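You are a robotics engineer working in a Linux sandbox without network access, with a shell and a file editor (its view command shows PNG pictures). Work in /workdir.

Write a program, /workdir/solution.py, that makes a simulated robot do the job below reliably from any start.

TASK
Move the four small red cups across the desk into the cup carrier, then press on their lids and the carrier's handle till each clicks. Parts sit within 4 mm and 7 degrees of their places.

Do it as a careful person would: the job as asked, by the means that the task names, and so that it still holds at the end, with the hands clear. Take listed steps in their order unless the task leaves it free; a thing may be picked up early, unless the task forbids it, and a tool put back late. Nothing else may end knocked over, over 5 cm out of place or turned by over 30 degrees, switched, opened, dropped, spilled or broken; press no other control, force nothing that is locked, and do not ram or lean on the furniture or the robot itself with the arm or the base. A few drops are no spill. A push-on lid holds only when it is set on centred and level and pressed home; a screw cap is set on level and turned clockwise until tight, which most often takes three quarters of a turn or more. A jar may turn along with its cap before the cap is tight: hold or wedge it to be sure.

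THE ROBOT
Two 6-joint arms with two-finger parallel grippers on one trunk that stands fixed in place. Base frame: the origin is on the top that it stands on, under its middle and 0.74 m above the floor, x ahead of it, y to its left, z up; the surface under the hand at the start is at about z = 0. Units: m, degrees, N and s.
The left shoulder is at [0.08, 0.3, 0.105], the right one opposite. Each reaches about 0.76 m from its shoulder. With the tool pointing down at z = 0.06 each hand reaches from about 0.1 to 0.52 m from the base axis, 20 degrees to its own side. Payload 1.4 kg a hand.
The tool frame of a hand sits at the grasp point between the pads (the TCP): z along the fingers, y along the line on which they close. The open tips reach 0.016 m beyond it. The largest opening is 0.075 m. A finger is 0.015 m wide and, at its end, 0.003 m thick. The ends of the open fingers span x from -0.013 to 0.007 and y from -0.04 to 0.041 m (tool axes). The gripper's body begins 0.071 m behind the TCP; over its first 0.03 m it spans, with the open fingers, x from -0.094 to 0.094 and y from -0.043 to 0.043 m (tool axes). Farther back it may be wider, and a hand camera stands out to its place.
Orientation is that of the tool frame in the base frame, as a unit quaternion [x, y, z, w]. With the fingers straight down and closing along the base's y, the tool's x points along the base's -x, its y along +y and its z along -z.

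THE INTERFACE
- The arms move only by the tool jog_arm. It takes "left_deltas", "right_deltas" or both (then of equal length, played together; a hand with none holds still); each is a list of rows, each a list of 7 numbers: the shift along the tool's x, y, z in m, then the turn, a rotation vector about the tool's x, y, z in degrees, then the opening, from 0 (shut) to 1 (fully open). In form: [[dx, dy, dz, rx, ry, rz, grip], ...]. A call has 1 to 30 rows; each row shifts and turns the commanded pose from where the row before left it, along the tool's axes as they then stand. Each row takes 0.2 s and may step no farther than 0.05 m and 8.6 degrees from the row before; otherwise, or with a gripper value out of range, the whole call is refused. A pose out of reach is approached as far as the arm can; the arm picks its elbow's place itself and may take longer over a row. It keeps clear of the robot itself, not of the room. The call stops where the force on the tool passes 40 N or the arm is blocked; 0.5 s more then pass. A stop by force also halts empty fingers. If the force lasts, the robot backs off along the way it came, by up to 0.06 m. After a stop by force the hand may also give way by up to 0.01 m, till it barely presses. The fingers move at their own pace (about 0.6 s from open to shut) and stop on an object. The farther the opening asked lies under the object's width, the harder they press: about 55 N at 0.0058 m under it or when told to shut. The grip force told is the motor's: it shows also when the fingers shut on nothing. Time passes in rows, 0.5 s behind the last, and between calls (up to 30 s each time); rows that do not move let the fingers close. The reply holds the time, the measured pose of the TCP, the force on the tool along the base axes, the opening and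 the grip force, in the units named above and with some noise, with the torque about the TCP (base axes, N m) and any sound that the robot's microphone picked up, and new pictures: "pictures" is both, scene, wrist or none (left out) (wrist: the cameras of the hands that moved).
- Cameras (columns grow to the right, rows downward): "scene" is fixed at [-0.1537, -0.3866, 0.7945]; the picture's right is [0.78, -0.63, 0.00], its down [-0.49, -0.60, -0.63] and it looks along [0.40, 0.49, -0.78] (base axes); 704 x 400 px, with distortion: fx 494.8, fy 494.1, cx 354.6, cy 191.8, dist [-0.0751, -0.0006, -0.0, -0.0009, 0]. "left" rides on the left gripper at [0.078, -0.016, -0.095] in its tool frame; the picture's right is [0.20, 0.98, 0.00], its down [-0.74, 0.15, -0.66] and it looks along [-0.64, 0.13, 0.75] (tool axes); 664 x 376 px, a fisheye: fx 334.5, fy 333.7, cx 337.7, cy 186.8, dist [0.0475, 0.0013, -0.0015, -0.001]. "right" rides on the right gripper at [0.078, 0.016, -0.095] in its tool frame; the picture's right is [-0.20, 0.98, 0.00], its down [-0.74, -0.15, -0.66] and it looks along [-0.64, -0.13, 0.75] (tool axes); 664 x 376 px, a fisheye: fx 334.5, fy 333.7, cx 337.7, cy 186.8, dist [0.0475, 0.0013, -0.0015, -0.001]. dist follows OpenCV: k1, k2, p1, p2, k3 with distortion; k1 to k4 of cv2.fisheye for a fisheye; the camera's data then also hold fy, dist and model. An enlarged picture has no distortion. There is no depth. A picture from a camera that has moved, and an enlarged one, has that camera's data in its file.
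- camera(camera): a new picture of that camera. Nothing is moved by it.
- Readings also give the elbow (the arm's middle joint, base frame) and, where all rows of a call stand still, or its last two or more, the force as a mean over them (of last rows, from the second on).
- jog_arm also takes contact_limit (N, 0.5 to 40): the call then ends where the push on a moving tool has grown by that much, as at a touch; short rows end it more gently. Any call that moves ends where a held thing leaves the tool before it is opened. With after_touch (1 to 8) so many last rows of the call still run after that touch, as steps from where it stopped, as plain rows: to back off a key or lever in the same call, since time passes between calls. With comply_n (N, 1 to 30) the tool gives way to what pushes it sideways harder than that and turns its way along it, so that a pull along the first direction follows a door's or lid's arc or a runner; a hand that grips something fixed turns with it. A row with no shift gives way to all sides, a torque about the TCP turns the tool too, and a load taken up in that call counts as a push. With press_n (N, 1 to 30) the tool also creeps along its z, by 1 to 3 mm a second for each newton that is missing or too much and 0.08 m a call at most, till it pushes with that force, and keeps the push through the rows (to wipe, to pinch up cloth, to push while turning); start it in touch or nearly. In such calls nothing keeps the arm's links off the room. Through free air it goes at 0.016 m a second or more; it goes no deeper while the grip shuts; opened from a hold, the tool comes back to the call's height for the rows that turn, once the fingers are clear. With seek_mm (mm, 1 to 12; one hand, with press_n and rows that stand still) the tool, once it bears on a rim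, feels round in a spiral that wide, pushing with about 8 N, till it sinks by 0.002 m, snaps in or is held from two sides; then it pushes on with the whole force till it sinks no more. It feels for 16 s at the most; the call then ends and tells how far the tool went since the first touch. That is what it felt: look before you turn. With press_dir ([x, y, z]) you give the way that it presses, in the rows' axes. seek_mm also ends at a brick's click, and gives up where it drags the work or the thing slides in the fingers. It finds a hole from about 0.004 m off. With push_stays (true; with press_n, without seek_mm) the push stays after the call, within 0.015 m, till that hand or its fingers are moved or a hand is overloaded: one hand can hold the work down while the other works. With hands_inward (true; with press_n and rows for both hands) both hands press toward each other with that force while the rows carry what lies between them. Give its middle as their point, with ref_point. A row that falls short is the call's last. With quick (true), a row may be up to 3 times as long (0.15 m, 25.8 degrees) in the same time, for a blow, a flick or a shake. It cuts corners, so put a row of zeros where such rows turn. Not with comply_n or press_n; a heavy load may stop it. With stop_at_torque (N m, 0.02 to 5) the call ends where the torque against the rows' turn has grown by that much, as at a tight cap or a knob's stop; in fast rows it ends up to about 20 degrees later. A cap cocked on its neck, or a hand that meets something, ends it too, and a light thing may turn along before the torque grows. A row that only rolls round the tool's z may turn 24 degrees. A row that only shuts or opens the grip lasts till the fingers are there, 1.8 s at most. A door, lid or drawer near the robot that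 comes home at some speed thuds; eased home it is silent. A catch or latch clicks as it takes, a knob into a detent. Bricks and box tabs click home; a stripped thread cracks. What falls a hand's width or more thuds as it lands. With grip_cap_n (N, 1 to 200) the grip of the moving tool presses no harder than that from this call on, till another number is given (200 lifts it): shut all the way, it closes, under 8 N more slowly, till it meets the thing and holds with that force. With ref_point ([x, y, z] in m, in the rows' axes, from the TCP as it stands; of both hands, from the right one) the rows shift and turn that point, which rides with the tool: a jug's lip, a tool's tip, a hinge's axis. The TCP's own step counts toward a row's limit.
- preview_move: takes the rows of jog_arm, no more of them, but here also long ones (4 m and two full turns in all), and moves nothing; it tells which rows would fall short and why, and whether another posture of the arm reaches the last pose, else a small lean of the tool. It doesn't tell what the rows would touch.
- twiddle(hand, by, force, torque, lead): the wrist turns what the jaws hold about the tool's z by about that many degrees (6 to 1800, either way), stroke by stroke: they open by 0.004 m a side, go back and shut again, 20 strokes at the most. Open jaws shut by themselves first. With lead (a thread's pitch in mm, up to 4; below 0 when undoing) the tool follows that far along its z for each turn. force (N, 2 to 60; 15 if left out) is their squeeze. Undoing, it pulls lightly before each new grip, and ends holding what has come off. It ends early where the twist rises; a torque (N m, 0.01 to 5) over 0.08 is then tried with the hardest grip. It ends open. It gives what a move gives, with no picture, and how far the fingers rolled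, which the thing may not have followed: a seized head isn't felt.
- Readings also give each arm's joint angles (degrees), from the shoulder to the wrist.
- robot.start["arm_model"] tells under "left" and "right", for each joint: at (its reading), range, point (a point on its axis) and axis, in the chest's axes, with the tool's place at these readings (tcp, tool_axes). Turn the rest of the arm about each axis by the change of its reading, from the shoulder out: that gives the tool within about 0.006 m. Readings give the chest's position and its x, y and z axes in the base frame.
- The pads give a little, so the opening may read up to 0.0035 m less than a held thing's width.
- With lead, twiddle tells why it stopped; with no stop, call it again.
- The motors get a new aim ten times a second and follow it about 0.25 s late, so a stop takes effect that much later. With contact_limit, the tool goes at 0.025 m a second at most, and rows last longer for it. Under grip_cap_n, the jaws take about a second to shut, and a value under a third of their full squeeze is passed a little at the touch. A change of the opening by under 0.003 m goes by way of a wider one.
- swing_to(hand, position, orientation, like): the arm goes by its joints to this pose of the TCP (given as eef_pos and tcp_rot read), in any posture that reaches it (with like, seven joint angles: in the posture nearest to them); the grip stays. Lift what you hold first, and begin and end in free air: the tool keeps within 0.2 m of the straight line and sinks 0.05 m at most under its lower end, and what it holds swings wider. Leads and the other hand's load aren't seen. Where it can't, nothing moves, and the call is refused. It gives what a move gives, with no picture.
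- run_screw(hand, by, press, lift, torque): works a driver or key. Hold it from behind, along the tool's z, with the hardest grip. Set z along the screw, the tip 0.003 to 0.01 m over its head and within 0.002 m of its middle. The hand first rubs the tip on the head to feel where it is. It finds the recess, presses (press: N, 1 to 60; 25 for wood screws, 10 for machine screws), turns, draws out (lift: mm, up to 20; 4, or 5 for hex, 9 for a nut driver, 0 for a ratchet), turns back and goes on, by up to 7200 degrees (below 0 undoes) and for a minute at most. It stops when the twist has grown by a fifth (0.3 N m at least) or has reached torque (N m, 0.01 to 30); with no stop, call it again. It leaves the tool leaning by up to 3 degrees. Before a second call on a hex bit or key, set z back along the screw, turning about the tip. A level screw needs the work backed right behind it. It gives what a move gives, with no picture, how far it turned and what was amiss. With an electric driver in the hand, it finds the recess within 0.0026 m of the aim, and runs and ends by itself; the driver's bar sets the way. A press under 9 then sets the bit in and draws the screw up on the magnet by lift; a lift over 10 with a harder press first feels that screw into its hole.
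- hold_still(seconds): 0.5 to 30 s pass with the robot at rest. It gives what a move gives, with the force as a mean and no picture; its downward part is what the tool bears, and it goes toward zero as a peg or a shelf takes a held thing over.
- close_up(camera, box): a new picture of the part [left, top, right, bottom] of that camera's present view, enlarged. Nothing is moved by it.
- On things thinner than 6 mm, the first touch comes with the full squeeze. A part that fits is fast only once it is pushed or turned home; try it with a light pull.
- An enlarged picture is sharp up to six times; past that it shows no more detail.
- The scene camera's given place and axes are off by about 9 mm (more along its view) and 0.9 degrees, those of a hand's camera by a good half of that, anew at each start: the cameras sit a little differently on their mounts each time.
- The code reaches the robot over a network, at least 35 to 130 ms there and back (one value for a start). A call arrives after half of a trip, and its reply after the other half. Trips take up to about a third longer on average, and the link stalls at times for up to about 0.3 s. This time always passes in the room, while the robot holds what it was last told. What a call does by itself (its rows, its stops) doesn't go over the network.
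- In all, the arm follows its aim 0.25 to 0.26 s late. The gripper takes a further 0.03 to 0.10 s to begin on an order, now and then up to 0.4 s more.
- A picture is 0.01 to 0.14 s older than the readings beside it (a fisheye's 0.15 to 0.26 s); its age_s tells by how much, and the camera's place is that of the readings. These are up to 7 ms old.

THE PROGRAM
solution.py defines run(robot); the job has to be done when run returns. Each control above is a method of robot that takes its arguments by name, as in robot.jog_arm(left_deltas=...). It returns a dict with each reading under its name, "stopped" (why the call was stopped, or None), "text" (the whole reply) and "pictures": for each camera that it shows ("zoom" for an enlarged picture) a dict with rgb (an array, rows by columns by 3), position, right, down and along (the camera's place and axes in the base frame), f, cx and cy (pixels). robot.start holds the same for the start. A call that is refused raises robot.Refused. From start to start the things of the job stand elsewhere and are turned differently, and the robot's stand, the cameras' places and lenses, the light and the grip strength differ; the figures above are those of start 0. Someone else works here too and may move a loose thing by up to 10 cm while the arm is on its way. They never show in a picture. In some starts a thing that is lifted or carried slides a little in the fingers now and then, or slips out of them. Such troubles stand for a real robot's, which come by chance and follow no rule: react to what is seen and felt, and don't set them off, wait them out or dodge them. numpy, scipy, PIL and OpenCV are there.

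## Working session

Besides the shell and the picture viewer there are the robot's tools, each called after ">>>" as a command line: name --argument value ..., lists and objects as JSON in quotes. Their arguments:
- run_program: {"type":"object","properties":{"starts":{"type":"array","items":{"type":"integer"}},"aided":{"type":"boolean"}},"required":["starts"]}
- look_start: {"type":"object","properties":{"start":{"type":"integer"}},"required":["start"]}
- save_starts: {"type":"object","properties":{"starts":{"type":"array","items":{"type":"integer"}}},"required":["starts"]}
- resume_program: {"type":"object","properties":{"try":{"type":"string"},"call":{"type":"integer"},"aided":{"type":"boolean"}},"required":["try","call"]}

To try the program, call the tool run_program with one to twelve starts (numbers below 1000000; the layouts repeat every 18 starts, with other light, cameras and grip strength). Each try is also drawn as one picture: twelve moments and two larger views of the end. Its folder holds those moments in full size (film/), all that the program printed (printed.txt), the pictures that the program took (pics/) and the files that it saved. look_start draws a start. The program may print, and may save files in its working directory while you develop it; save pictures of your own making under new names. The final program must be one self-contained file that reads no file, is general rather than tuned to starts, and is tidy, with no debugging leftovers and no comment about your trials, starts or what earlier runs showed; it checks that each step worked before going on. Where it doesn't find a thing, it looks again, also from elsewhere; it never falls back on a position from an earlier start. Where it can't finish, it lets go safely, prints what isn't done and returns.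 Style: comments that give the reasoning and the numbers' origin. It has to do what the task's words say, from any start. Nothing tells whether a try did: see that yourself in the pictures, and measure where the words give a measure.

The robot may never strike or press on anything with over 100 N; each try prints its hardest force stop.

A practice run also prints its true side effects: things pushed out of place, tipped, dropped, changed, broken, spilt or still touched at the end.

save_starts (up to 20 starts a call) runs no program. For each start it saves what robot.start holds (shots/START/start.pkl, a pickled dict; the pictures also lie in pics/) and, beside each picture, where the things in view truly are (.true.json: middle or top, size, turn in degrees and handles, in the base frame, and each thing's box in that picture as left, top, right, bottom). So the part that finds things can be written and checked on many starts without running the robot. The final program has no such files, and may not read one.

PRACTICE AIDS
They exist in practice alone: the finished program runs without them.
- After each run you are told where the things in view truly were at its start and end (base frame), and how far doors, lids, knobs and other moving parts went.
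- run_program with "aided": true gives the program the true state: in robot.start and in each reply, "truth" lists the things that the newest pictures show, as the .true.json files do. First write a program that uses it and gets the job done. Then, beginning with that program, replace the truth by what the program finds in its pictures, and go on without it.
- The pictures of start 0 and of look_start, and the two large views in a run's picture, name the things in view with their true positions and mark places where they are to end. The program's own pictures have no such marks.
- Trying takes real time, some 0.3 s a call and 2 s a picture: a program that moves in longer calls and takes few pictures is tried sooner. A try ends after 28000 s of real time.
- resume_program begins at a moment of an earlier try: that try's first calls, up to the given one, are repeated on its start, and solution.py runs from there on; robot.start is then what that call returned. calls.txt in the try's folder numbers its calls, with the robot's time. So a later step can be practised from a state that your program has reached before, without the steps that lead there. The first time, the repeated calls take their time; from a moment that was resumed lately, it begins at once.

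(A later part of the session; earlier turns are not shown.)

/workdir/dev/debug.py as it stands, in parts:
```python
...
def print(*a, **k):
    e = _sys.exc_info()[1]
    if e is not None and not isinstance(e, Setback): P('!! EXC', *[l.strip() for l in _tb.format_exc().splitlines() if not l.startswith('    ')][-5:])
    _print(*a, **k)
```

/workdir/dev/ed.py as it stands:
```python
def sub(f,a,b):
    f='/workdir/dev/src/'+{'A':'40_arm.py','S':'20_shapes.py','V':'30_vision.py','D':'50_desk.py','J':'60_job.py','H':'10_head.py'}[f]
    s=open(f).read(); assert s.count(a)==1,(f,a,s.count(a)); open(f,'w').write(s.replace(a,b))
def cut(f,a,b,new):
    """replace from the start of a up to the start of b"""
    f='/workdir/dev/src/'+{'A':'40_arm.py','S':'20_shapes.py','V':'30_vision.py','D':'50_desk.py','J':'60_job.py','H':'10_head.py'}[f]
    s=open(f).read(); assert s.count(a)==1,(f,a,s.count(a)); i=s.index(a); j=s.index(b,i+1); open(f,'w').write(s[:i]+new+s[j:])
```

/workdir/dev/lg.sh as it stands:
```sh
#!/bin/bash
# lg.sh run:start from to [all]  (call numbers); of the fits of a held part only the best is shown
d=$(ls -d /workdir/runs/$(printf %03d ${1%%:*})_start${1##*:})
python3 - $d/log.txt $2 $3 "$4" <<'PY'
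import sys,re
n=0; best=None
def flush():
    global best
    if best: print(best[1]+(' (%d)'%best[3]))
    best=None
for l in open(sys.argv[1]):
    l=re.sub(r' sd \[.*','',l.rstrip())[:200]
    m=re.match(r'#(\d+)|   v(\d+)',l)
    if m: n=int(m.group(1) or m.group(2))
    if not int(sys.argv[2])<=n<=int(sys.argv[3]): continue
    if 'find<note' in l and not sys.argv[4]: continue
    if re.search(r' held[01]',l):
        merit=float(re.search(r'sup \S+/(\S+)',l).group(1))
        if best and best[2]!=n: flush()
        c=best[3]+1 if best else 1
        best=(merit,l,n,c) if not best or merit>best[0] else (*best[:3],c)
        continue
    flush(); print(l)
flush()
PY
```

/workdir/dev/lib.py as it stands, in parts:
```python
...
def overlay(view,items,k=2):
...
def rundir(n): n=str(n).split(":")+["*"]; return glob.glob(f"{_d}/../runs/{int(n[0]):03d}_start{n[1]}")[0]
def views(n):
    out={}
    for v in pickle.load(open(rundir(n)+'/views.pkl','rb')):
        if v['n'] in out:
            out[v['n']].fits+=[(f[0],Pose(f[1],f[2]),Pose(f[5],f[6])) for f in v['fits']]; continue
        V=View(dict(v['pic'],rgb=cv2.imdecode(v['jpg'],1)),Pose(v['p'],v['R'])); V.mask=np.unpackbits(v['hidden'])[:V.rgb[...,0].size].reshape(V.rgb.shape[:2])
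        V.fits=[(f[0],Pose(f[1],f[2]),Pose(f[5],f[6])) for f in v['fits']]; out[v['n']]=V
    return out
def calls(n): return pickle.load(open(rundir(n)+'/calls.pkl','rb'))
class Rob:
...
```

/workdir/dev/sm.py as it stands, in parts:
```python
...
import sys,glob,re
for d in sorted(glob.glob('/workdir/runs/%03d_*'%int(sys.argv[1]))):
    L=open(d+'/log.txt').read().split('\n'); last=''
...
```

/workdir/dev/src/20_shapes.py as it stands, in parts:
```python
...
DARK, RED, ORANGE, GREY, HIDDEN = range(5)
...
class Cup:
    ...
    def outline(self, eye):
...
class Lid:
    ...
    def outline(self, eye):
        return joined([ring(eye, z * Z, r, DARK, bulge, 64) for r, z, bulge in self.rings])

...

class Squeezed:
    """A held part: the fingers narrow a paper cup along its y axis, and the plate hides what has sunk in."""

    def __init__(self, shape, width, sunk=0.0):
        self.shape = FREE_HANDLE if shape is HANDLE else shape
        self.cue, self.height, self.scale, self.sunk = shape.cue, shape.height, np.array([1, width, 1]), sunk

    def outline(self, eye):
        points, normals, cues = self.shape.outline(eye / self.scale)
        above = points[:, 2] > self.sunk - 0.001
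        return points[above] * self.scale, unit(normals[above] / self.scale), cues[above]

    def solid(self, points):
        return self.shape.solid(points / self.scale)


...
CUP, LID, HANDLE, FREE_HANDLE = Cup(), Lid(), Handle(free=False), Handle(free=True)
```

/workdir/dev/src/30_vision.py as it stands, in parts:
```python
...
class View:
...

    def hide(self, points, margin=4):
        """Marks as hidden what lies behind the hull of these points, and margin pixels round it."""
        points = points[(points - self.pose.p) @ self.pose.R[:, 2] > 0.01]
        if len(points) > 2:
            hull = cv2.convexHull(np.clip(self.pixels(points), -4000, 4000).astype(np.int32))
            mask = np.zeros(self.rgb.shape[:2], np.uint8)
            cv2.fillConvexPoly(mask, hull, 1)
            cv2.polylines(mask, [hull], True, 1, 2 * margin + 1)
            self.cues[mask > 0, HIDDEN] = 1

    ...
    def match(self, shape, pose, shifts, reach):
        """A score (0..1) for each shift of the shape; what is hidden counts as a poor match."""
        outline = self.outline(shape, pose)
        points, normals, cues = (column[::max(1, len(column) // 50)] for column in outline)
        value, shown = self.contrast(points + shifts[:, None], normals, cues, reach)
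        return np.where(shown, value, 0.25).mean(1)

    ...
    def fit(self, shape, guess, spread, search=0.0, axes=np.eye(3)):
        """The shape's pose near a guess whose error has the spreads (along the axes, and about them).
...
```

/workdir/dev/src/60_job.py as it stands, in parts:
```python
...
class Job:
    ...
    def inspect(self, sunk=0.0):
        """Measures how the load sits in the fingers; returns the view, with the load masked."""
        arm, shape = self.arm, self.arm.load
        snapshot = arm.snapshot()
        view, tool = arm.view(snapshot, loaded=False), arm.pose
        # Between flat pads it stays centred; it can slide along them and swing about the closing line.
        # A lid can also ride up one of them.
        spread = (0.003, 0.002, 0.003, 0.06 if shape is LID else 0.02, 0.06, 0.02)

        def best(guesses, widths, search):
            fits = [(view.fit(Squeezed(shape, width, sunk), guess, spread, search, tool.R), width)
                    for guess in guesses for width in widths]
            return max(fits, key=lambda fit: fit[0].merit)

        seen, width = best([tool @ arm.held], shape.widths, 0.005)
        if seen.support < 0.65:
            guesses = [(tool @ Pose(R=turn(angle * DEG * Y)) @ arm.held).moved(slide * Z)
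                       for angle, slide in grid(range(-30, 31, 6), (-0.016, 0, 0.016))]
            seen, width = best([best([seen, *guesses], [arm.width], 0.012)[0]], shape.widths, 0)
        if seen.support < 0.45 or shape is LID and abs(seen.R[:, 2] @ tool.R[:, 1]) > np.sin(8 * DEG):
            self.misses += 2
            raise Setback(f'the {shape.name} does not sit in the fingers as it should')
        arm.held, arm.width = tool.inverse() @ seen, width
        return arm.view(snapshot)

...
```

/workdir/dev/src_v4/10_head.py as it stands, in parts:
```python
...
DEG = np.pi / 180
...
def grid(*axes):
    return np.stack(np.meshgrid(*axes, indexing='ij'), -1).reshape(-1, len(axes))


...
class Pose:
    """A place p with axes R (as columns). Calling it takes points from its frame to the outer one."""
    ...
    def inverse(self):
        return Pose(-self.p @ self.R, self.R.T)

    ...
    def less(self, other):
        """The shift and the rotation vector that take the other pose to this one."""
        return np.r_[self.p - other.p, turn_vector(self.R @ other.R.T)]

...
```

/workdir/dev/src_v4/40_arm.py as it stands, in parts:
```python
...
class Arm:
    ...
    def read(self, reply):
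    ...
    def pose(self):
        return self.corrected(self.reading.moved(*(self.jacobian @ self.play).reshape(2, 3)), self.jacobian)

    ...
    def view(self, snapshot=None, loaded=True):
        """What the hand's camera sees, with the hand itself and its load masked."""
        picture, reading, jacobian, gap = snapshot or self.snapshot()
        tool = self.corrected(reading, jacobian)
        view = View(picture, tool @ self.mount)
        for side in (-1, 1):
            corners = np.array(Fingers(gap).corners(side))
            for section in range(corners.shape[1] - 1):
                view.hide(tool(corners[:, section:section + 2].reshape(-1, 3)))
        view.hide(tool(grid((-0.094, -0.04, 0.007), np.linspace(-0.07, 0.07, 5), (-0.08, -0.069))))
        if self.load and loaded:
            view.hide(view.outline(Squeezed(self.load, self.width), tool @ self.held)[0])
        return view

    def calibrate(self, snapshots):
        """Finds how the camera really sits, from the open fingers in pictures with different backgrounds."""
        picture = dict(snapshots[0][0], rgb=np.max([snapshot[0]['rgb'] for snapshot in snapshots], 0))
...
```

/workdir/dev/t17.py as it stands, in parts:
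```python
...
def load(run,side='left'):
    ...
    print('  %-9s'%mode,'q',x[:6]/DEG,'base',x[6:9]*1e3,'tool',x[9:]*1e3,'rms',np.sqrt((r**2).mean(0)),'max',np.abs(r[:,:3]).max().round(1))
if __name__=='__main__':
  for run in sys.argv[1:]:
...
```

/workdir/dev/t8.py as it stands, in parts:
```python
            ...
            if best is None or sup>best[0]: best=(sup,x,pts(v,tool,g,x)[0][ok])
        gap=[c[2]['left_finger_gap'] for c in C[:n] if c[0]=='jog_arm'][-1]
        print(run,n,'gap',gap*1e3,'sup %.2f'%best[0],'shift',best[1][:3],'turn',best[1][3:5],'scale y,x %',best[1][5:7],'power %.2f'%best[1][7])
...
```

```bash
cd /workdir/dev; ./lg.sh 23:47 235 310 | cut -c1-220
```

```text
#235 400.5 l move<go n7 [413.7,81.4,190.8] F [-9.6,4.4,-6.9] gap 75.1 0N  err [-1.4,-0.6,5.0] rot [-0.8,-0.4,-0.2]
#237 407.0 l move<go n20 [467.9,54.6,168.8] F [-3.4,0.9,0.4] gap 75.1 0N  err [1.2,3.1,-0.8] rot [-3.3,-6.4,0.3]
   v238 follow<take handle [467.6,40.0,12.2] d [-0.2,-4.6,0.9] tilt [-0.3,0.0] yaw 90.4 sup 0.97/0.72 seen 0.63
#239 408.7 l move<settle n5 [465.5,47.3,152.0] F [-6.8,4.5,-2.7] gap 75.1 0N  err [0.5,2.6,1.2] rot [0.0,-0.3,0.1]
   v240 follow<take handle [467.2,38.0,11.5] d [-0.4,-2.0,-0.7] tilt [-1.0,0.1] yaw 90.3 sup 0.94/0.70 seen 0.77
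#241 411.5 l move<settle n10 [462.2,43.2,87.5] F [1.7,0.8,3.1] gap 75.1 0N  err [-2.2,-0.1,-2.0] rot [0.1,0.7,0.1]
#242 412.9 l nudge<settle n4 [462.5,42.8,85.9] F [-6.3,3.8,1.0] gap 75.1 0N  e 1.6 1.8 went [0.1,0.0,0.3,-0.4,0.1,0.1]
#243 414.2 l nudge<settle n4 [465.0,42.1,88.2] F [-10.1,6.7,-3.8] gap 75.1 0N  e 1.6 2.0 went [0.1,0.1,-0.7,-0.0,0.5,-0.1]
   v244 follow<take handle [466.7,40.4,13.0] d [-0.5,2.4,1.5] tilt [-1.0,0.2] yaw 90.7 sup 0.68/0.47 seen 1.00
#245 415.8 l nudge<settle n4 [464.2,46.1,88.4] F [-9.0,3.9,-3.4] gap 75.1 0N  e 3.4 3.5 went [-0.4,-0.2,0.3,0.7,0.0,-0.2]
#246 417.1 l nudge<settle n4 [464.4,46.6,90.1] F [-10.1,3.2,-4.6] gap 75.1 0N  e 1.9 2.2 went [-0.0,0.0,-0.4,0.4,0.1,0.1]
#247 418.7 l nudge<settle n4 [465.4,49.3,90.3] F [-6.9,1.5,-3.2] gap 75.1 0N  e 1.5 1.6 went [-0.3,0.1,-0.2,0.3,0.0,0.1]
   v248 follow<take handle [467.5,40.7,13.3] d [0.8,0.3,0.3] tilt [-1.2,0.2] yaw 90.8 sup 0.64/0.42 seen 1.00
#249 424.6 l fingers<take n3 [466.8,50.1,93.1] F [-5.6,2.1,0.9] gap 6.7 35N grip_cap_n=6
#250 425.8 l fingers<take n3 [466.9,50.1,93.1] F [3.6,-1.3,4.8] gap 6.4 50N grip_cap_n=45
#251 427.3 l move<take n5 [466.3,50.7,123.8] F [-11.3,5.0,-5.9] gap 6.4 49N  err [-0.7,0.7,2.7] rot [0.0,0.0,0.0]
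   v252 inspect<take held1.000 [466.3,42.2,45.7] d [-1.8,0.3,-1.3] tilt [-1.6,1.0] yaw 91.7 sup 0.98/0.70 seen 0.48 (1)
#253 430.6 l move<go n12 [325.1,49.5,198.4] F [6.7,-3.8,4.7] gap 6.4 48N  err [-0.7,2.3,-2.5] rot [0.3,-0.2,-0.2]
   v254 inspect<align held1.000 [328.8,46.3,117.5] d [0.3,1.3,-2.1] tilt [-1.7,-0.4] yaw 90.7 sup 0.97/0.60 seen 0.53 (1)
   v254 track<align carrier [327.6,40.9,10.8] d [-0.3,-2.3,0.7] tilt [0.0,0.0] yaw 90.5 sup 0.81/0.55 seen 0.44
#255 433.1 l move<settle n7 [325.4,41.8,161.4] F [0.1,1.9,2.8] gap 6.4 49N  err [-0.0,1.1,3.0] rot [-0.1,-0.1,0.3]
   v256 inspect<align held1.000 [328.3,40.7,80.7] d [0.1,-0.1,-0.0] tilt [-0.5,-0.2] yaw 90.7 sup 0.95/0.69 seen 0.54 (1)
   v256 track<align carrier [327.9,39.8,10.9] d [0.3,-1.1,0.1] tilt [-0.3,-0.0] yaw 90.3 sup 0.76/0.47 seen 0.58
#257 435.2 l move<settle n5 [325.9,40.4,136.1] F [6.5,-3.9,2.2] gap 6.4 49N  err [0.3,0.2,-0.4] rot [0.3,-0.0,-0.1] off [0.6,-0.3,25.6]
   v258 inspect<align held1.000 [328.7,40.2,55.5] d [-0.2,0.4,0.0] tilt [0.2,-0.1] yaw 89.9 sup 0.95/0.63 seen 0.55 (1)
   v258 track<align carrier [327.9,39.5,11.1] d [-0.0,-0.2,0.2] tilt [-0.6,0.1] yaw 90.1 sup 0.78/0.49 seen 0.62
#259 437.1 l move<enter n5 [325.7,44.0,133.2] F [3.5,-3.1,8.4] gap 6.4 49N  err [-1.1,2.5,10.1] rot [-0.2,-0.9,-0.1] off [2.0,-0.2,22.1]
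#260 438.7 l move<enter n5 [325.9,43.5,132.5] F [3.0,-0.9,11.9] gap 6.4 50N  err [-0.8,2.0,12.4] rot [-0.6,-0.7,0.1] off [1.0,-0.2,21.4]
#261 440.5 l move<enter n6 [324.6,41.4,132.2] F [3.5,0.6,14.7] gap 6.4 49N  err [-1.0,1.1,15.1] rot [-0.8,-0.8,0.4] off [-0.3,-0.2,21.1]
#262 442.5 l move<enter n7 [324.2,41.1,131.9] F [1.8,1.3,16.0] gap 6.4 48N  err [-1.3,0.9,18.8] rot [-1.3,-1.4,0.4] off [-1.1,-0.6,20.8]
!! the handle did not go home put<work
#263 443.8 l recover<persist n4 [324.1,40.9,131.9] F [0.7,1.4,15.3] gap 6.4 49N
#264 445.4 l move<recover n5 [321.5,43.2,156.0] F [-4.8,5.6,-4.8] gap 6.4 49N  err [-2.7,2.3,-3.0] rot [0.1,0.1,-0.0] off [0.8,2.4,45.1]
#265 449.8 l move<go n18 [263.9,101.4,228.8] F [5.4,-2.5,4.2] gap 6.4 49N  err [1.9,-1.4,0.2] rot [-0.0,0.3,-0.2]
   v266 track<review carrier [329.8,41.5,9.1] d [2.0,1.9,-2.1] tilt [-0.2,0.4] yaw 90.4 sup 0.76/0.45 seen 0.75
#267 454.0 l move<go n16 [326.4,44.6,201.5] F [-3.1,3.0,-1.6] gap 6.4 48N  err [-2.1,3.1,-0.2] rot [0.4,0.1,0.2]
   v268 inspect<align held1.000 [328.6,44.0,120.5] d [0.0,-0.1,-0.1] tilt [0.1,0.4] yaw 90.8 sup 0.98/0.65 seen 0.53 (1)
   v268 track<align carrier [327.2,40.0,10.1] d [-2.6,-1.5,1.0] tilt [0.1,0.1] yaw 90.2 sup 0.80/0.52 seen 0.44
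#269 456.7 l move<settle n8 [326.1,38.8,157.3] F [8.0,-5.1,4.3] gap 6.4 49N  err [0.8,-1.0,-0.8] rot [-0.0,-0.0,-0.2] off [-1.0,-0.9,47.2]
   v270 inspect<align held1.000 [329.2,37.7,76.1] d [-0.1,-0.1,-0.2] tilt [-0.3,0.1] yaw 90.2 sup 0.95/0.67 seen 0.55 (1)
   v270 track<align carrier [328.5,38.9,11.4] d [1.3,-1.1,1.3] tilt [-0.5,-0.1] yaw 90.3 sup 0.77/0.47 seen 0.59
#271 458.8 l move<settle n5 [326.0,41.9,138.2] F [5.4,-5.2,3.2] gap 6.4 49N  err [-1.3,0.6,0.6] rot [0.2,0.1,-0.1] off [0.9,1.4,26.6]
   v272 inspect<align held1.000 [327.9,39.3,57.1] d [0.0,0.1,-0.0] tilt [-0.2,-0.2] yaw 89.8 sup 0.97/0.60 seen 0.55 (1)
   v272 track<align carrier [328.4,39.4,11.3] d [-0.0,0.5,-0.1] tilt [-0.6,0.1] yaw 90.2 sup 0.76/0.48 seen 0.62
#273 461.0 l move<enter n6 [324.9,44.0,133.1] F [4.2,-4.3,7.4] gap 6.4 49N  err [-2.3,2.2,9.5] rot [-0.4,-0.5,0.1] off [1.5,1.7,21.5]
#274 462.6 l move<enter n5 [325.1,43.6,132.5] F [-1.3,0.3,9.6] gap 6.4 49N  err [-2.1,1.9,11.9] rot [-0.6,-0.4,0.2] off [0.9,1.5,20.9]
#275 464.4 l move<enter n6 [325.3,43.2,132.2] F [2.4,-1.4,11.6] gap 6.4 49N  err [-1.9,1.6,14.6] rot [-0.8,-0.6,0.2] off [0.3,1.0,20.6]
#276 466.4 l move<enter n7 [325.4,43.4,132.0] F [0.3,-1.4,13.1] gap 6.4 48N  err [-1.9,1.6,18.5] rot [-1.2,-1.1,0.2] off [-0.3,0.2,20.5]
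!! the handle did not go home put<work
#277 467.7 l recover<persist n4 [325.8,43.0,132.0] F [0.9,-1.4,12.5] gap 6.4 48N
#278 469.3 l move<recover n5 [323.9,45.2,157.7] F [-6.3,3.9,-4.8] gap 6.4 48N  err [-1.9,2.2,-1.6] rot [0.0,-0.0,-0.2] off [1.1,1.7,46.4]
#279 473.8 l move<go n18 [263.7,101.8,230.0] F [5.8,-3.4,4.8] gap 6.4 49N  err [1.2,-0.8,1.4] rot [-0.4,0.1,-0.1]
   v280 track<review carrier [329.8,41.6,8.2] d [1.4,2.2,-3.1] tilt [-0.1,0.4] yaw 90.5 sup 0.76/0.45 seen 0.73
#281 477.9 l move<go n16 [327.5,41.4,200.5] F [-0.3,-0.2,1.7] gap 6.1 49N  err [-1.0,1.3,-0.6] rot [0.8,0.0,0.0]
   v282 inspect<align held1.000 [330.0,41.8,118.2] d [0.0,0.6,-1.4] tilt [-0.8,0.1] yaw 91.3 sup 0.97/0.67 seen 0.55 (1)
   v282 track<align carrier [328.0,39.1,10.8] d [-1.8,-2.5,2.6] tilt [-0.0,0.0] yaw 90.4 sup 0.84/0.53 seen 0.42
#283 480.4 l move<settle n7 [325.7,36.2,159.6] F [6.4,-4.5,3.1] gap 6.1 48N  err [-0.3,1.1,-0.8] rot [-0.4,0.2,0.5] off [-1.2,0.7,47.2]
   v284 inspect<align held1.000 [327.9,36.8,76.8] d [-0.1,-0.3,-0.0] tilt [-0.8,0.2] yaw 91.0 sup 0.95/0.65 seen 0.55 (1)
   v284 track<align carrier [328.3,39.0,11.4] d [0.3,-0.1,0.7] tilt [-0.4,-0.0] yaw 90.4 sup 0.76/0.48 seen 0.59
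#285 482.5 l move<settle n5 [326.0,36.2,139.0] F [6.8,-3.9,3.7] gap 6.1 48N  err [-0.3,0.6,-0.0] rot [0.3,0.0,-0.1] off [-0.7,0.3,26.0]
   v286 inspect<align held1.000 [328.7,37.9,56.5] d [-0.1,0.2,0.1] tilt [0.1,-0.0] yaw 90.0 sup 0.97/0.68 seen 0.55 (1)
   v286 track<align carrier [329.0,38.4,11.5] d [0.6,-0.6,0.1] tilt [-0.7,-0.1] yaw 90.2 sup 0.75/0.46 seen 0.62
#287 484.7 l move<enter n6 [326.1,38.9,137.2] F [3.2,-3.3,7.7] gap 6.1 48N  err [-1.5,2.3,12.1] rot [-0.3,-0.9,0.1] off [-0.0,0.2,24.1]
#288 486.4 l move<enter n6 [326.5,38.7,136.4] F [1.6,-2.2,12.5] gap 6.1 48N  err [-1.1,2.2,14.3] rot [-0.5,-0.9,0.2] off [-0.5,-0.2,23.3]
#289 488.4 l move<enter n7 [326.2,38.6,136.2] F [0.7,0.1,9.2] gap 6.1 49N  err [-1.5,2.1,17.1] rot [-0.9,-1.1,0.2] off [-1.2,-0.2,23.1]
#290 490.6 l move<enter n8 [325.9,38.4,135.9] F [-0.2,1.1,11.1] gap 6.1 48N  err [-1.8,2.0,20.8] rot [-1.3,-1.4,0.1] off [-2.0,-0.3,22.8]
!! the handle did not go home put<work
#291 492.0 l recover<persist n4 [326.2,38.0,135.9] F [-0.3,1.0,14.2] gap 6.1 48N
#292 493.5 l move<recover n5 [323.9,40.5,161.1] F [-6.8,4.6,-5.2] gap 6.1 48N  err [-2.4,2.5,0.2] rot [0.1,0.1,0.0] off [-0.2,1.8,48.2]
#293 497.9 l move<go n18 [263.4,100.0,229.2] F [4.7,-3.6,4.0] gap 6.1 47N  err [0.6,-1.8,0.5] rot [-0.3,0.0,-0.6]
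   v294 track<review carrier [330.9,40.7,9.3] d [2.0,2.4,-2.3] tilt [-0.3,0.3] yaw 90.6 sup 0.76/0.44 seen 0.73
#295 502.1 l move<go n16 [330.7,41.4,201.4] F [-5.2,5.5,-6.9] gap 6.1 47N  err [-0.7,2.7,-2.1] rot [0.8,-0.3,0.1]
   v296 inspect<align held1.000 [333.1,44.7,118.0] d [-0.1,1.0,-1.2] tilt [-0.3,-0.2] yaw 91.3 sup 0.98/0.65 seen 0.57 (1)
   v296 track<align carrier [327.2,39.5,10.6] d [-3.8,-1.3,1.4] tilt [-0.1,0.1] yaw 90.5 sup 0.81/0.52 seen 0.42
#297 504.6 l move<settle n7 [328.0,36.7,161.2] F [7.7,-3.5,4.6] gap 6.1 47N  err [0.8,1.3,-0.0] rot [0.1,-0.0,0.1] off [1.4,-2.7,48.0]
   v298 inspect<align held1.000 [330.5,39.6,77.7] d [-0.1,-0.2,-0.0] tilt [-0.5,-0.1] yaw 90.6 sup 0.95/0.65 seen 0.58 (1)
   v298 track<align carrier [328.1,38.4,11.5] d [1.0,-1.1,0.8] tilt [-0.5,-0.1] yaw 90.5 sup 0.78/0.48 seen 0.57
#299 506.6 l move<settle n5 [327.1,36.1,141.4] F [7.4,-3.8,3.5] gap 6.1 47N  err [-0.8,1.3,1.3] rot [-0.0,0.0,0.0] off [1.3,-1.0,27.3]
   v300 inspect<align held1.000 [329.9,39.2,57.9] d [0.0,0.3,-0.1] tilt [-0.4,-0.1] yaw 90.3 sup 0.98/0.68 seen 0.57 (1)
   v300 track<align carrier [328.8,37.9,11.1] d [0.7,-0.5,-0.4] tilt [-0.7,0.0] yaw 90.3 sup 0.74/0.49 seen 0.61
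#301 508.9 l move<enter n6 [327.9,38.7,140.4] F [5.1,-4.0,8.9] gap 6.1 48N  err [-2.1,3.0,14.6] rot [-0.7,-0.9,0.2] off [1.8,-1.0,26.6]
#302 510.8 l move<enter n7 [326.3,36.4,139.6] F [2.5,0.2,14.0] gap 6.1 48N  err [-2.2,2.1,16.8] rot [-0.9,-1.0,0.1] off [0.6,-1.0,25.7]
#303 512.8 l move<enter n7 [326.2,36.2,139.3] F [-0.5,3.5,11.9] gap 6.1 48N  err [-2.4,2.0,19.5] rot [-1.1,-1.2,0.0] off [0.0,-1.2,25.4]
#304 515.0 l move<enter n8 [326.2,35.9,139.0] F [1.4,1.0,16.0] gap 6.1 47N  err [-2.4,1.7,23.2] rot [-1.4,-1.5,-0.0] off [-0.7,-1.6,25.1]
!! the handle did not go home put<work
#305 516.4 l recover<persist n4 [326.5,35.5,139.0] F [1.2,1.9,16.2] gap 6.1 48N
#306 517.7 l move<recover n4 [323.9,36.8,159.5] F [-6.0,5.5,-4.7] gap 6.1 48N  err [-2.5,1.4,-2.2] rot [0.2,0.3,-0.1] off [-0.1,1.1,45.8]
#307 522.3 l move<go n19 [263.8,99.4,230.2] F [6.0,-1.8,5.4] gap 6.1 47N  err [1.0,-2.1,1.4] rot [-0.5,0.3,-0.2]
   v308 track<review carrier [330.8,40.4,8.8] d [2.0,2.5,-2.2] tilt [-0.2,0.4] yaw 90.7 sup 0.77/0.45 seen 0.72
#309 526.5 l move<go n16 [327.0,41.8,203.5] F [-5.8,4.3,-5.7] gap 6.1 48N  err [-2.9,4.0,-0.8] rot [-0.6,-1.2,0.1]
   v310 inspect<align held1.000 [330.7,44.8,119.4] d [0.0,0.5,-0.6] tilt [-1.5,-0.9] yaw 91.4 sup 0.95/0.70 seen 0.58 (1)
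   v310 track<align carrier [327.7,38.6,10.6] d [-3.1,-1.8,1.7] tilt [-0.1,0.1] yaw 90.5 sup 0.82/0.53 seen 0.41
```

```bash
cd /workdir/dev; python3 show.py 23:47 1 2 252 258 286 300 252r 300r
```

```text
(no output)
```

View /workdir/dev/a.png

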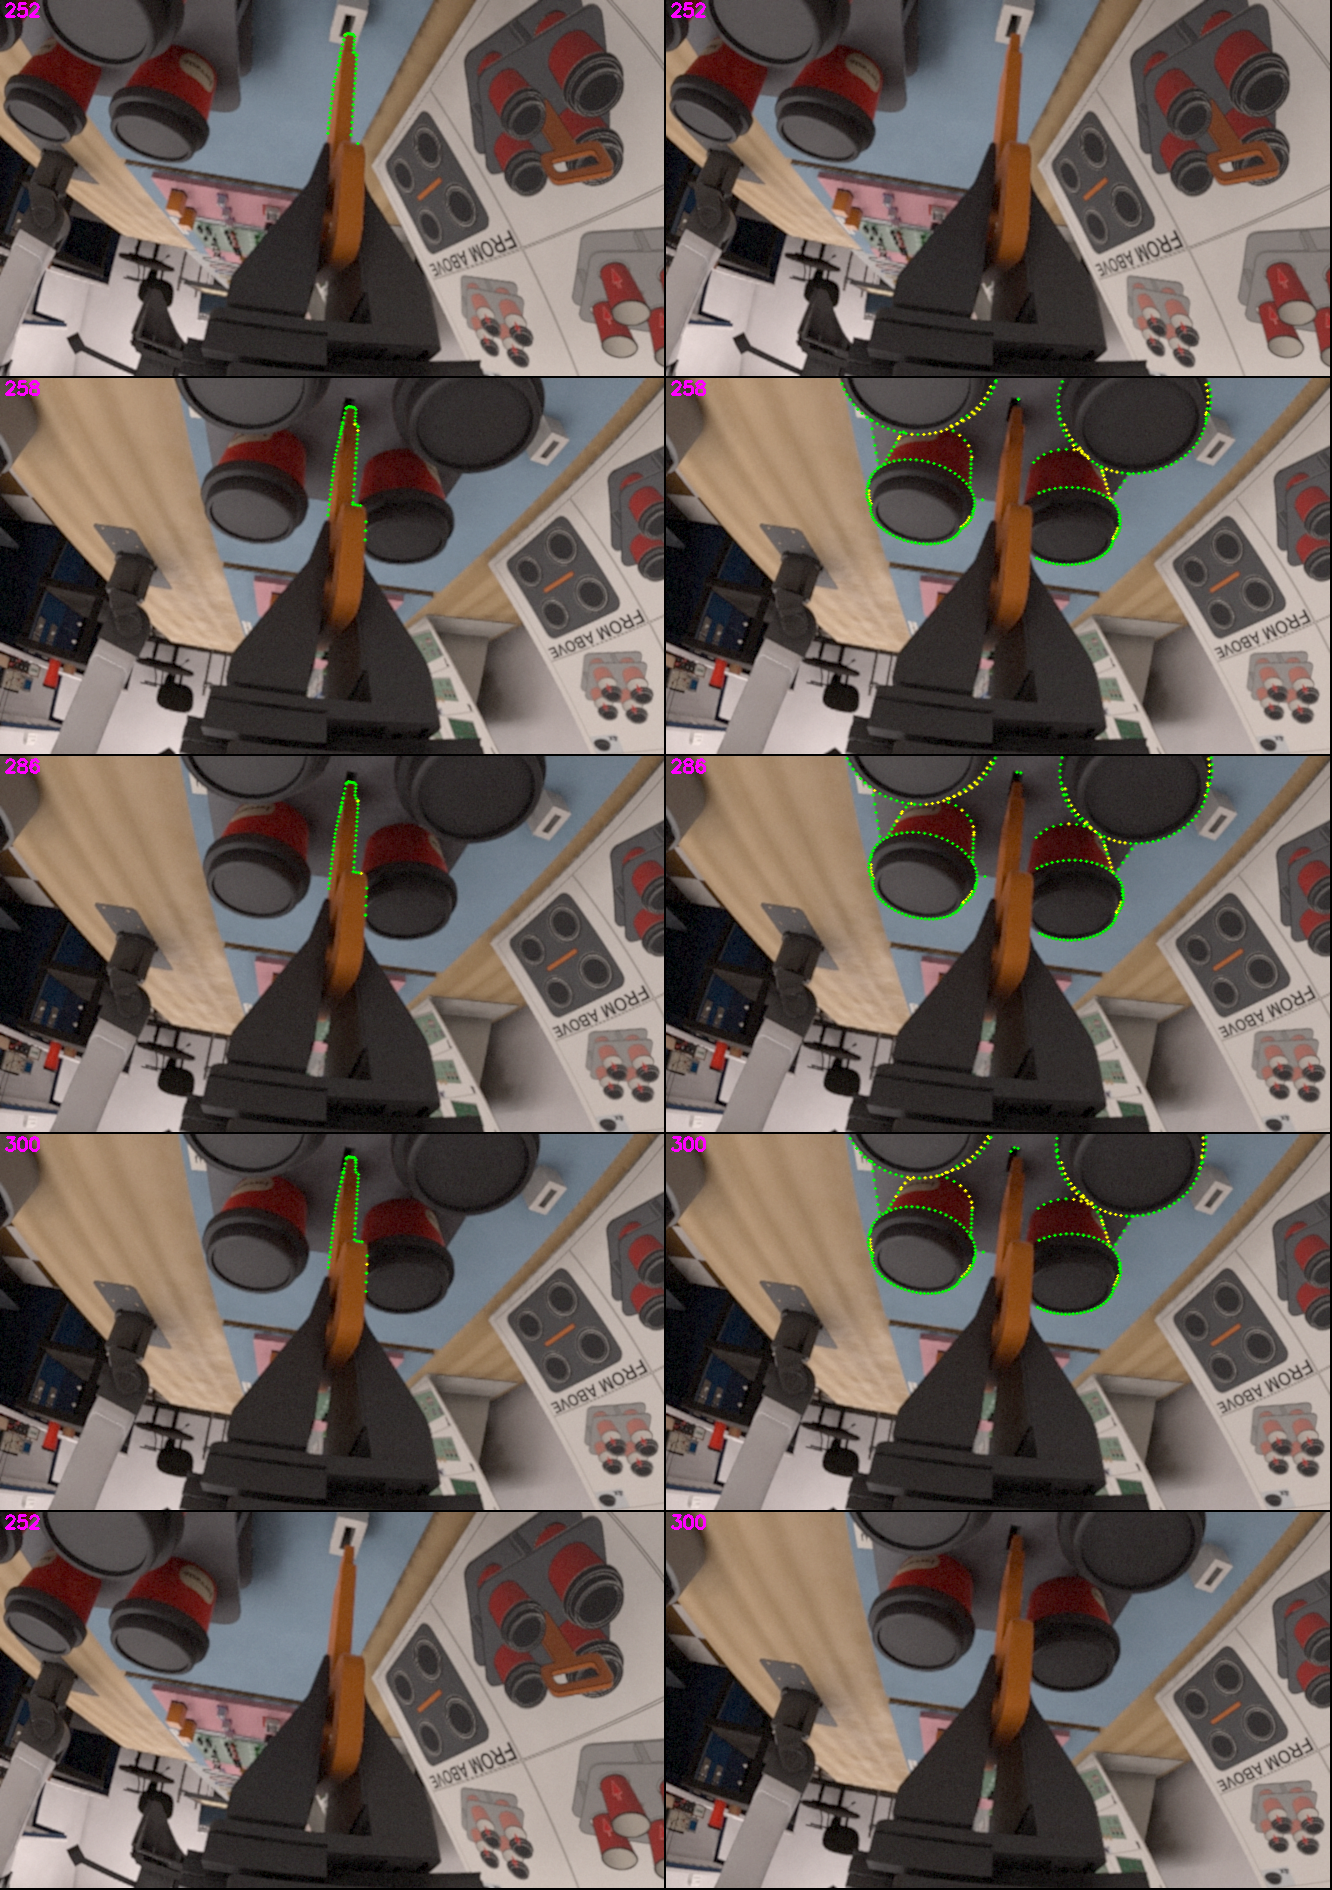

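```bash
cd /workdir/dev; cp -r src src_v5; cat > t23.py <<'EOF'
# offline replay of inspect for the handle: prints new vs old foot
from lib import *
import sys,re
def replay(run,show=(),quiet=False):
    V=views(run); J=Job(Rob(run)); a=J.arm; D=pickle.load(open(rundir(run)+'/views.pkl','rb')); C=calls(run)[1]
    log=open(rundir(run)+'/log.txt').read().split('\n')
    for v in D:
        for f in v['fits']:
            if f[0]=='Fingers' and not a.awake: a.mount=Pose(f[1],f[2]).inverse()@Pose(v['p'],v['R']); a.awake=True
    ns=[]
    for l in log:
        m=re.match(r'   v(\d+) inspect',l)
        if m:
            n=int(m.group(1)); r=[c[2] for c in C[:n] if c[0]=='jog_arm'][-1]
            if r['left_finger_gap']<0.012 and n not in ns: ns.append(n)
    ims=[]; first=True; out=[]
    for n in ns:
        tool=V[n].pose@a.mount.inverse(); F=[f for f in V[n].fits if f[0]=='Squeezed']
        if first: a.held=tool.inverse()@F[0][2]; a.load=HANDLE; a.width=1.0; first=False; h0=a.held
        a.read([c[2] for c in C[:n] if c[0]=='jog_arm'][-1]); a.reading=tool
        v=[v for v in D if v['n']==n][0]; pic=dict(v['pic'],rgb=cv2.imdecode(v['jpg'],1))
        a.snapshot=lambda:(pic,tool,a.jacobian,a.gap); t=time.time()
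        try: view=J.inspect()
        except Setback as e: print(run,n,e); continue
        t=time.time()-t
        f=a.view(loaded=False); s=f.fit(Squeezed(HANDLE,1.0),tool@a.held,[1e-4]*6)
        old=F[0][1]; d=(tool@a.held).p-old.p
        nxt=[l for l in log if l.startswith(f'#{n+1} ') and 'enter' in l]
        extra=''
        if nxt:
            for k in range(1,9):
                l=[l for l in log if l.startswith(f'#{n+k} ')]
                if l and ' off ' in l[0] and ('enter' in l[0] or 'press' in l[0]) and (k==1 or 'snap' in l[0]):
                    off=np.array(eval(l[0].split(' off ')[1])); at=[f for f in V[n].fits if f[0]=='Carrier'][-1][1]
                    extra+=f" | {'snap' if 'snap' in l[0] else 'enter'} F{l[0].split(' F ')[1].split(' ')[0]} {off} -> {off+d@at.R*1e3}"
        if not quiet or nxt: print(run,n,'held',a.held.p*1e3,'rot',a.held.less(h0)[3:]/DEG,'new-old',d*1e3,'sup %.2f %.2f %.1fs'%(s.support,s.merit,t),extra)
        if n in show: ims.append(overlay(f,[(Squeezed(HANDLE,1.0),tool@a.held)],3)[:900,800:1250])
    if ims: cv2.imwrite('a.png',np.hstack(ims))
if __name__=='__main__':
    if len(sys.argv)>1 and ':' in sys.argv[1]: replay(sys.argv[1],list(map(int,sys.argv[2:])))
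    else:
        for d in sorted(glob.glob('/workdir/runs/%03d_*'%int(sys.argv[1]))): replay(sys.argv[1]+':'+d.split('start')[1],quiet=True)
EOF
python3 - <<'EOF'
from ed import *
sub('V','''    def hide(self, points, margin=4):
        """Marks as hidden what lies behind the hull of these points, and margin pixels round it."""''','''    def hide(self, points, margin=4, hidden=1):
        """Marks as hidden, or as shown again, the hull of these points and margin pixels round it."""''')
sub('V','self.cues[mask > 0, HIDDEN] = 1','self.cues[mask > 0, HIDDEN] = hidden')
sub('A','''            view.hide(view.outline(Squeezed(self.load, self.width), tool @ self.held)[0])
''','''            view.hide(view.outline(Squeezed(self.load, self.width), tool @ self.held)[0])
        elif self.load is HANDLE:
            # Its loop stands out in front of the fingers, and tells best how far it has slid.
            view.hide(tool(grid((0.014, 0.04), (-0.0035, 0.0035), (-0.04, 0))), 8, hidden=0)
''')
EOF
python3 t23.py 23:47 252 258 286 300 | head -24
```

```text
23:47 252 held [30.9 -1.  75.5] rot [ 0.9 -0.6 -0.7] new-old [-0.1  0.1  0.2] sup 1.00 0.57 0.2s 
23:47 254 held [32.8 -0.6 77.3] rot [ 0.  -2.2 -1.4] new-old [-0.  -0.1 -0.1] sup 0.87 0.54 0.2s 
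23:47 256 held [32.7 -0.5 77.4] rot [-0.  -2.5 -1.3] new-old [-0.  -0.1 -0.1] sup 0.90 0.65 0.1s 
23:47 258 held [33.  -0.6 77.4] rot [ 0.1 -2.2 -1.1] new-old [ 0.  -0.2 -0.2] sup 0.92 0.61 0.1s  | enter F[3.5,-3.1,8.4] [ 2.  -0.2 22.1] -> [ 1.8 -0.2 21.9]
23:47 268 held [33.  -0.6 77.4] rot [ 0.1 -2.1 -1.3] new-old [-0.  -0.1 -0.2] sup 0.90 0.57 0.1s 
23:47 270 held [32.5 -0.5 79.1] rot [ 0.2 -2.  -1.1] new-old [ 0.2 -1.  -1.4] sup 0.88 0.61 0.1s 
23:47 272 held [32.2 -0.3 81.1] rot [ 0.5 -1.4 -0.6] new-old [ 0.3 -2.2 -3.1] sup 0.92 0.64 0.1s  | enter F[4.2,-4.3,7.4] [ 1.5  1.7 21.5] -> [-0.7  1.4 18.3]
23:47 282 held [32.6 -0.1 85.7] rot [ 0.3 -1.9 -0.7] new-old [ 0.5 -4.1 -6.1] sup 0.91 0.59 0.1s 
23:47 284 held [32.2 -0.1 86.2] rot [ 0.4 -2.2 -0.7] new-old [ 0.5 -4.4 -6.5] sup 0.90 0.63 0.1s 
23:47 286 held [32.2 -0.  87.1] rot [ 0.6 -1.6 -0.2] new-old [ 0.6 -4.8 -7.5] sup 0.91 0.61 0.1s  | enter F[3.2,-3.3,7.7] [-0.   0.2 24.1] -> [-4.7 -0.4 16.6]
23:47 296 held [33.2 -0.1 89.6] rot [ 0.4 -2.2 -0.6] new-old [ 0.8 -5.7 -9. ] sup 0.84 0.57 0.1s 
23:47 298 held [32.9 -0.1 90.1] rot [ 0.5 -2.4 -0.4] new-old [ 0.7 -5.9 -9.4] sup 0.88 0.64 0.1s 
23:47 300 held [33.2 -0.1 90.1] rot [ 0.6 -2.2 -0.2] new-old [ 0.7 -5.9 -9.4] sup 0.89 0.61 0.1s  | enter F[5.1,-4.0,8.9] [ 1.8 -1.  26.6] -> [-4.  -1.7 17.1]
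23:47 310 held [33.6 -0.1 92.1] rot [ 0.5 -2.6 -0.6] new-old [  0.9  -6.9 -10.8] sup 0.84 0.59 0.1s 
23:47 312 held [34.6 -0.3 91.8] rot [ 0.5 -2.3 -0.6] new-old [  0.6  -6.1 -10.1] sup 0.82 0.58 0.1s 
23:47 315 held [33.4 -0.1 92.8] rot [ 0.7 -2.6 -0.2] new-old [  0.9  -6.9 -10.9] sup 0.86 0.61 0.1s 
23:47 321 held [33.4 -0.3 92.7] rot [ 0.8 -2.8 -0.3] new-old [  0.9  -6.9 -10.7] sup 0.81 0.60 0.1s 
23:47 327 held [33.5 -0.5 92.4] rot [ 0.9 -2.8 -0.3] new-old [  0.8  -6.6 -10.6] sup 0.84 0.58 0.1s 
23:47 333 held [33.5 -0.6 92.4] rot [ 1.  -2.8 -0.3] new-old [  0.9  -6.4 -10.5] sup 0.83 0.62 0.1s 
23:47 339 held [33.5 -0.5 92.5] rot [ 0.9 -2.8 -0.1] new-old [  0.8  -6.3 -10.6] sup 0.82 0.58 0.1s 
23:47 347 held [33.4 -0.2 92.6] rot [ 0.7 -2.5 -0.4] new-old [  0.9  -6.6 -10.6] sup 0.80 0.60 0.1s 
23:47 353 held [33.2 -0.3 92.5] rot [ 0.7 -2.9 -0.4] new-old [  1.1  -6.6 -10.4] sup 0.87 0.61 0.1s 
23:47 358 held [33.6 -0.5 92.8] rot [ 0.9 -2.5 -0.2] new-old [  0.6  -6.7 -10.8] sup 0.85 0.60 0.1s 
23:47 364 held [33.5 -0.8 92.5] rot [ 1.1 -2.8 -0.3] new-old [  1.2  -6.9 -10.2] sup 0.84 0.63 0.1s 
```

View /workdir/dev/a.png

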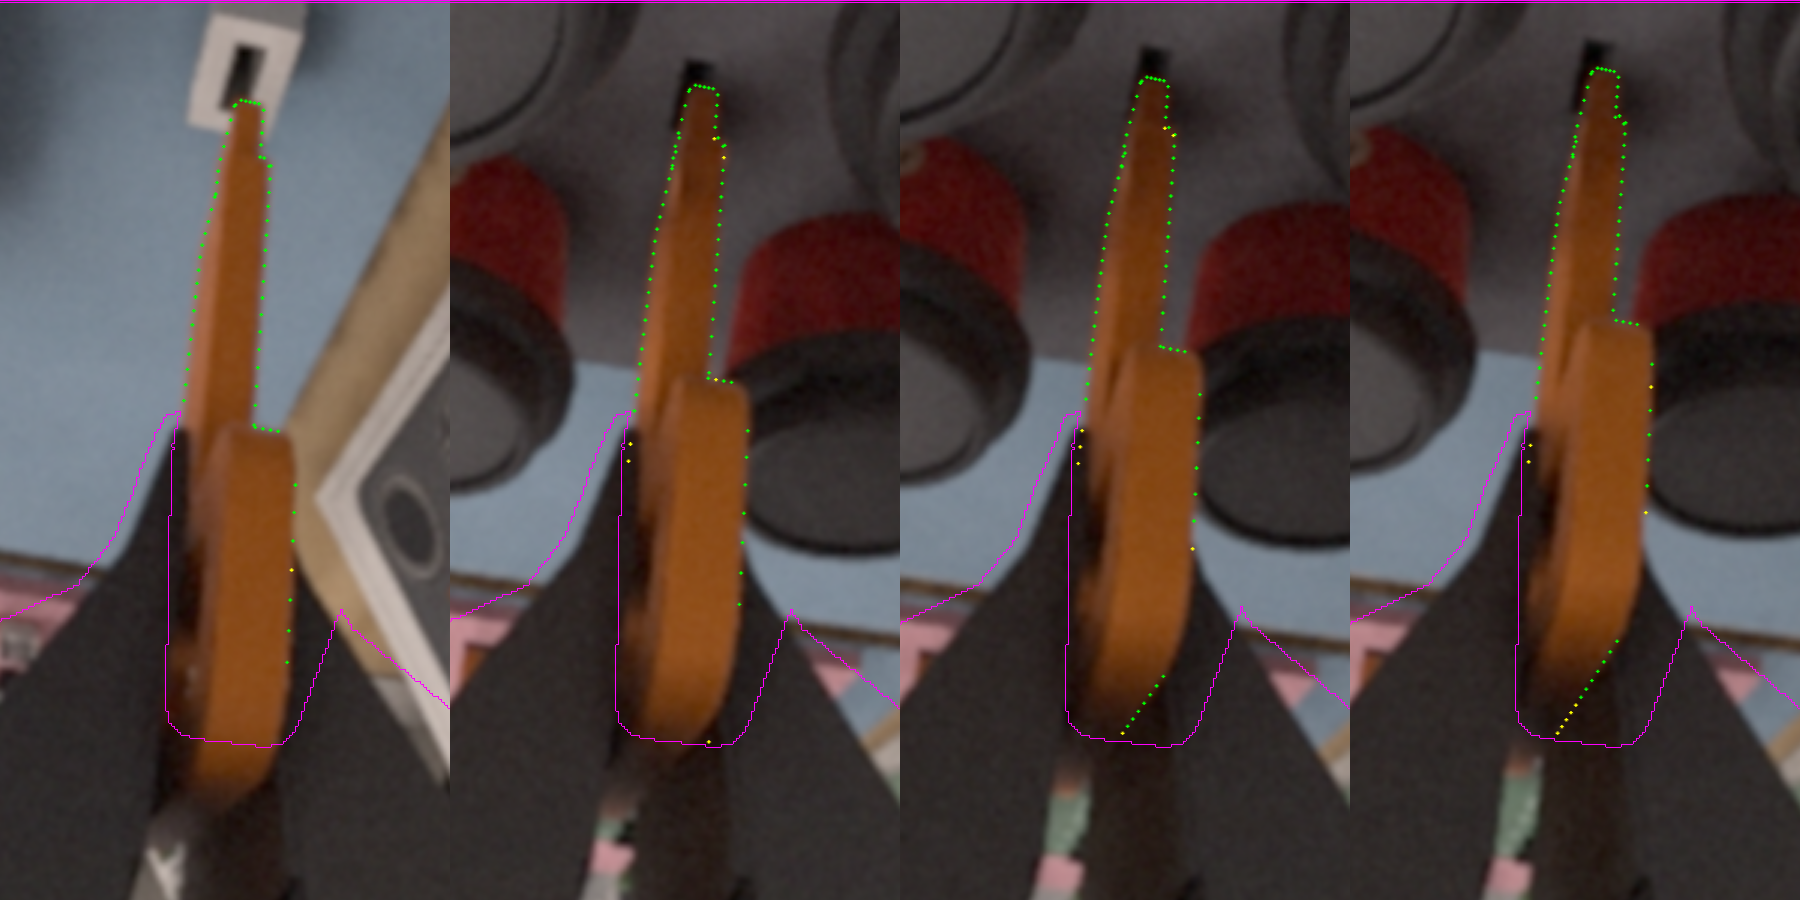

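```bash
cd /workdir/dev; python3 - <<'EOF'
from ed import *
sub('A','view.hide(tool(grid((0.014, 0.04), (-0.0035, 0.0035), (-0.04, 0))), 8, hidden=0)','view.hide(tool(grid((0.012, 0.04), (0, 0.0035), (-0.05, -0.01))) , 12, hidden=0)')
EOF
python3 t23.py 23:47 252 258 286 300 | head -14; cp a.png a1.png
python3 - <<'EOF'
from ed import *
sub('J','''        spread = (0.003, 0.002, 0.003, 0.06 if shape is LID else 0.02, 0.06, 0.02)
''','''        spread = (0.003, 0.002, 0.003, 0.06 if shape is LID else 0.02, 0.06, 0.02)
        if shape is HANDLE: spread = (0.002, 0.002, 0.005, 0.02, 0.015, 0.02)
''')
EOF
python3 t23.py 23:47 252 258 286 300 | head -14
```

```text
23:47 252 held [30.6 -0.9 76.8] rot [ 1.  -0.2 -0.4] new-old [-0.  -0.7 -0.9] sup 0.91 0.55 0.2s 
23:47 254 held [31.8 -0.2 82.4] rot [ 0.5 -1.1 -0.7] new-old [ 0.4 -3.1 -4.3] sup 0.89 0.54 0.2s 
23:47 256 held [31.6 -0.1 82.3] rot [ 0.4 -1.4 -0.6] new-old [ 0.4 -3.  -4.2] sup 0.87 0.63 0.1s 
23:47 258 held [31.9 -0.2 82.5] rot [ 0.6 -1.  -0.4] new-old [ 0.4 -3.1 -4.6] sup 0.88 0.63 0.1s  | enter F[3.5,-3.1,8.4] [ 2.  -0.2 22.1] -> [-1.1 -0.6 17.5]
23:47 268 held [31.8 -0.3 82.5] rot [ 0.6 -0.9 -0.7] new-old [ 0.3 -3.  -4.5] sup 0.90 0.61 0.1s 
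23:47 270 held [31.8 -0.3 82.3] rot [ 0.6 -1.3 -0.7] new-old [ 0.4 -2.9 -4.1] sup 0.89 0.66 0.1s 
23:47 272 held [32.  -0.3 82.2] rot [ 0.6 -0.9 -0.4] new-old [ 0.4 -2.8 -4.1] sup 0.89 0.63 0.1s  | enter F[4.2,-4.3,7.4] [ 1.5  1.7 21.5] -> [-1.2  1.3 17.4]
23:47 282 held [32.5 -0.1 86.2] rot [ 0.4 -1.8 -0.7] new-old [ 0.5 -4.4 -6.5] sup 0.87 0.58 0.1s 
23:47 284 held [32.2 -0.1 86.4] rot [ 0.4 -2.1 -0.7] new-old [ 0.5 -4.4 -6.6] sup 0.85 0.60 0.1s 
23:47 286 held [32.2 -0.  87.2] rot [ 0.6 -1.6 -0.2] new-old [ 0.6 -4.8 -7.5] sup 0.88 0.58 0.1s  | enter F[3.2,-3.3,7.7] [-0.   0.2 24.1] -> [-4.8 -0.4 16.5]
23:47 296 held [33.2 -0.1 89.5] rot [ 0.4 -2.2 -0.6] new-old [ 0.7 -5.6 -8.9] sup 0.85 0.57 0.1s 
23:47 298 held [32.9 -0.1 90.1] rot [ 0.5 -2.4 -0.4] new-old [ 0.7 -5.9 -9.4] sup 0.87 0.64 0.1s 
23:47 300 held [33.2 -0.1 90. ] rot [ 0.6 -2.2 -0.3] new-old [ 0.7 -5.8 -9.3] sup 0.86 0.59 0.1s  | enter F[5.1,-4.0,8.9] [ 1.8 -1.  26.6] -> [-3.9 -1.7 17.2]
23:47 310 held [33.6 -0.1 92.1] rot [ 0.4 -2.6 -0.6] new-old [  0.9  -6.9 -10.7] sup 0.85 0.59 0.1s 
23:47 252 held [30.6 -0.9 76.9] rot [ 1.  -0.1 -0.5] new-old [-0.  -0.7 -0.9] sup 0.87 0.54 0.1s 
23:47 254 held [31.6 -0.2 83.2] rot [ 0.6 -0.8 -0.7] new-old [ 0.4 -3.6 -5. ] sup 0.88 0.55 0.1s 
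23:47 256 held [31.6 -0.1 82.5] rot [ 0.5 -1.2 -0.6] new-old [ 0.4 -3.1 -4.4] sup 0.85 0.60 0.1s 
23:47 258 held [31.9 -0.2 82.4] rot [ 0.6 -1.1 -0.4] new-old [ 0.4 -3.1 -4.5] sup 0.88 0.63 0.1s  | enter F[3.5,-3.1,8.4] [ 2.  -0.2 22.1] -> [-1.  -0.6 17.6]
23:47 268 held [31.9 -0.2 82.4] rot [ 0.6 -0.9 -0.7] new-old [ 0.3 -3.  -4.4] sup 0.89 0.60 0.1s 
23:47 270 held [31.8 -0.3 82.4] rot [ 0.6 -1.2 -0.7] new-old [ 0.4 -2.9 -4.2] sup 0.89 0.66 0.1s 
23:47 272 held [32.  -0.3 81.9] rot [ 0.6 -1.2 -0.4] new-old [ 0.3 -2.6 -3.8] sup 0.86 0.61 0.1s  | enter F[4.2,-4.3,7.4] [ 1.5  1.7 21.5] -> [-1.1  1.4 17.7]
23:47 282 held [32.3 -0.1 86.8] rot [ 0.5 -1.6 -0.7] new-old [ 0.5 -4.7 -7.1] sup 0.87 0.62 0.1s 
23:47 284 held [31.9 -0.1 87.8] rot [ 0.7 -1.9 -0.5] new-old [ 0.5 -5.2 -7.8] sup 0.86 0.63 0.1s 
23:47 286 held [32.1 -0.  87.4] rot [ 0.7 -1.6 -0.2] new-old [ 0.6 -5.  -7.7] sup 0.88 0.61 0.1s  | enter F[3.2,-3.3,7.7] [-0.   0.2 24.1] -> [-4.9 -0.4 16.3]
23:47 296 held [33.1 -0.1 90.2] rot [ 0.5 -2.  -0.7] new-old [ 0.7 -6.  -9.6] sup 0.82 0.57 0.1s 
23:47 298 held [32.8 -0.1 90.7] rot [ 0.7 -2.3 -0.4] new-old [ 0.7 -6.2 -9.9] sup 0.88 0.66 0.1s 
23:47 300 held [33.2 -0.1 90.2] rot [ 0.6 -2.2 -0.2] new-old [ 0.7 -5.9 -9.4] sup 0.87 0.60 0.1s  | enter F[5.1,-4.0,8.9] [ 1.8 -1.  26.6] -> [-4.  -1.7 17.1]
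23:47 310 held [33.6 -0.1 92.5] rot [ 0.5 -2.6 -0.6] new-old [  0.9  -7.  -11.1] sup 0.84 0.58 0.1s 
```

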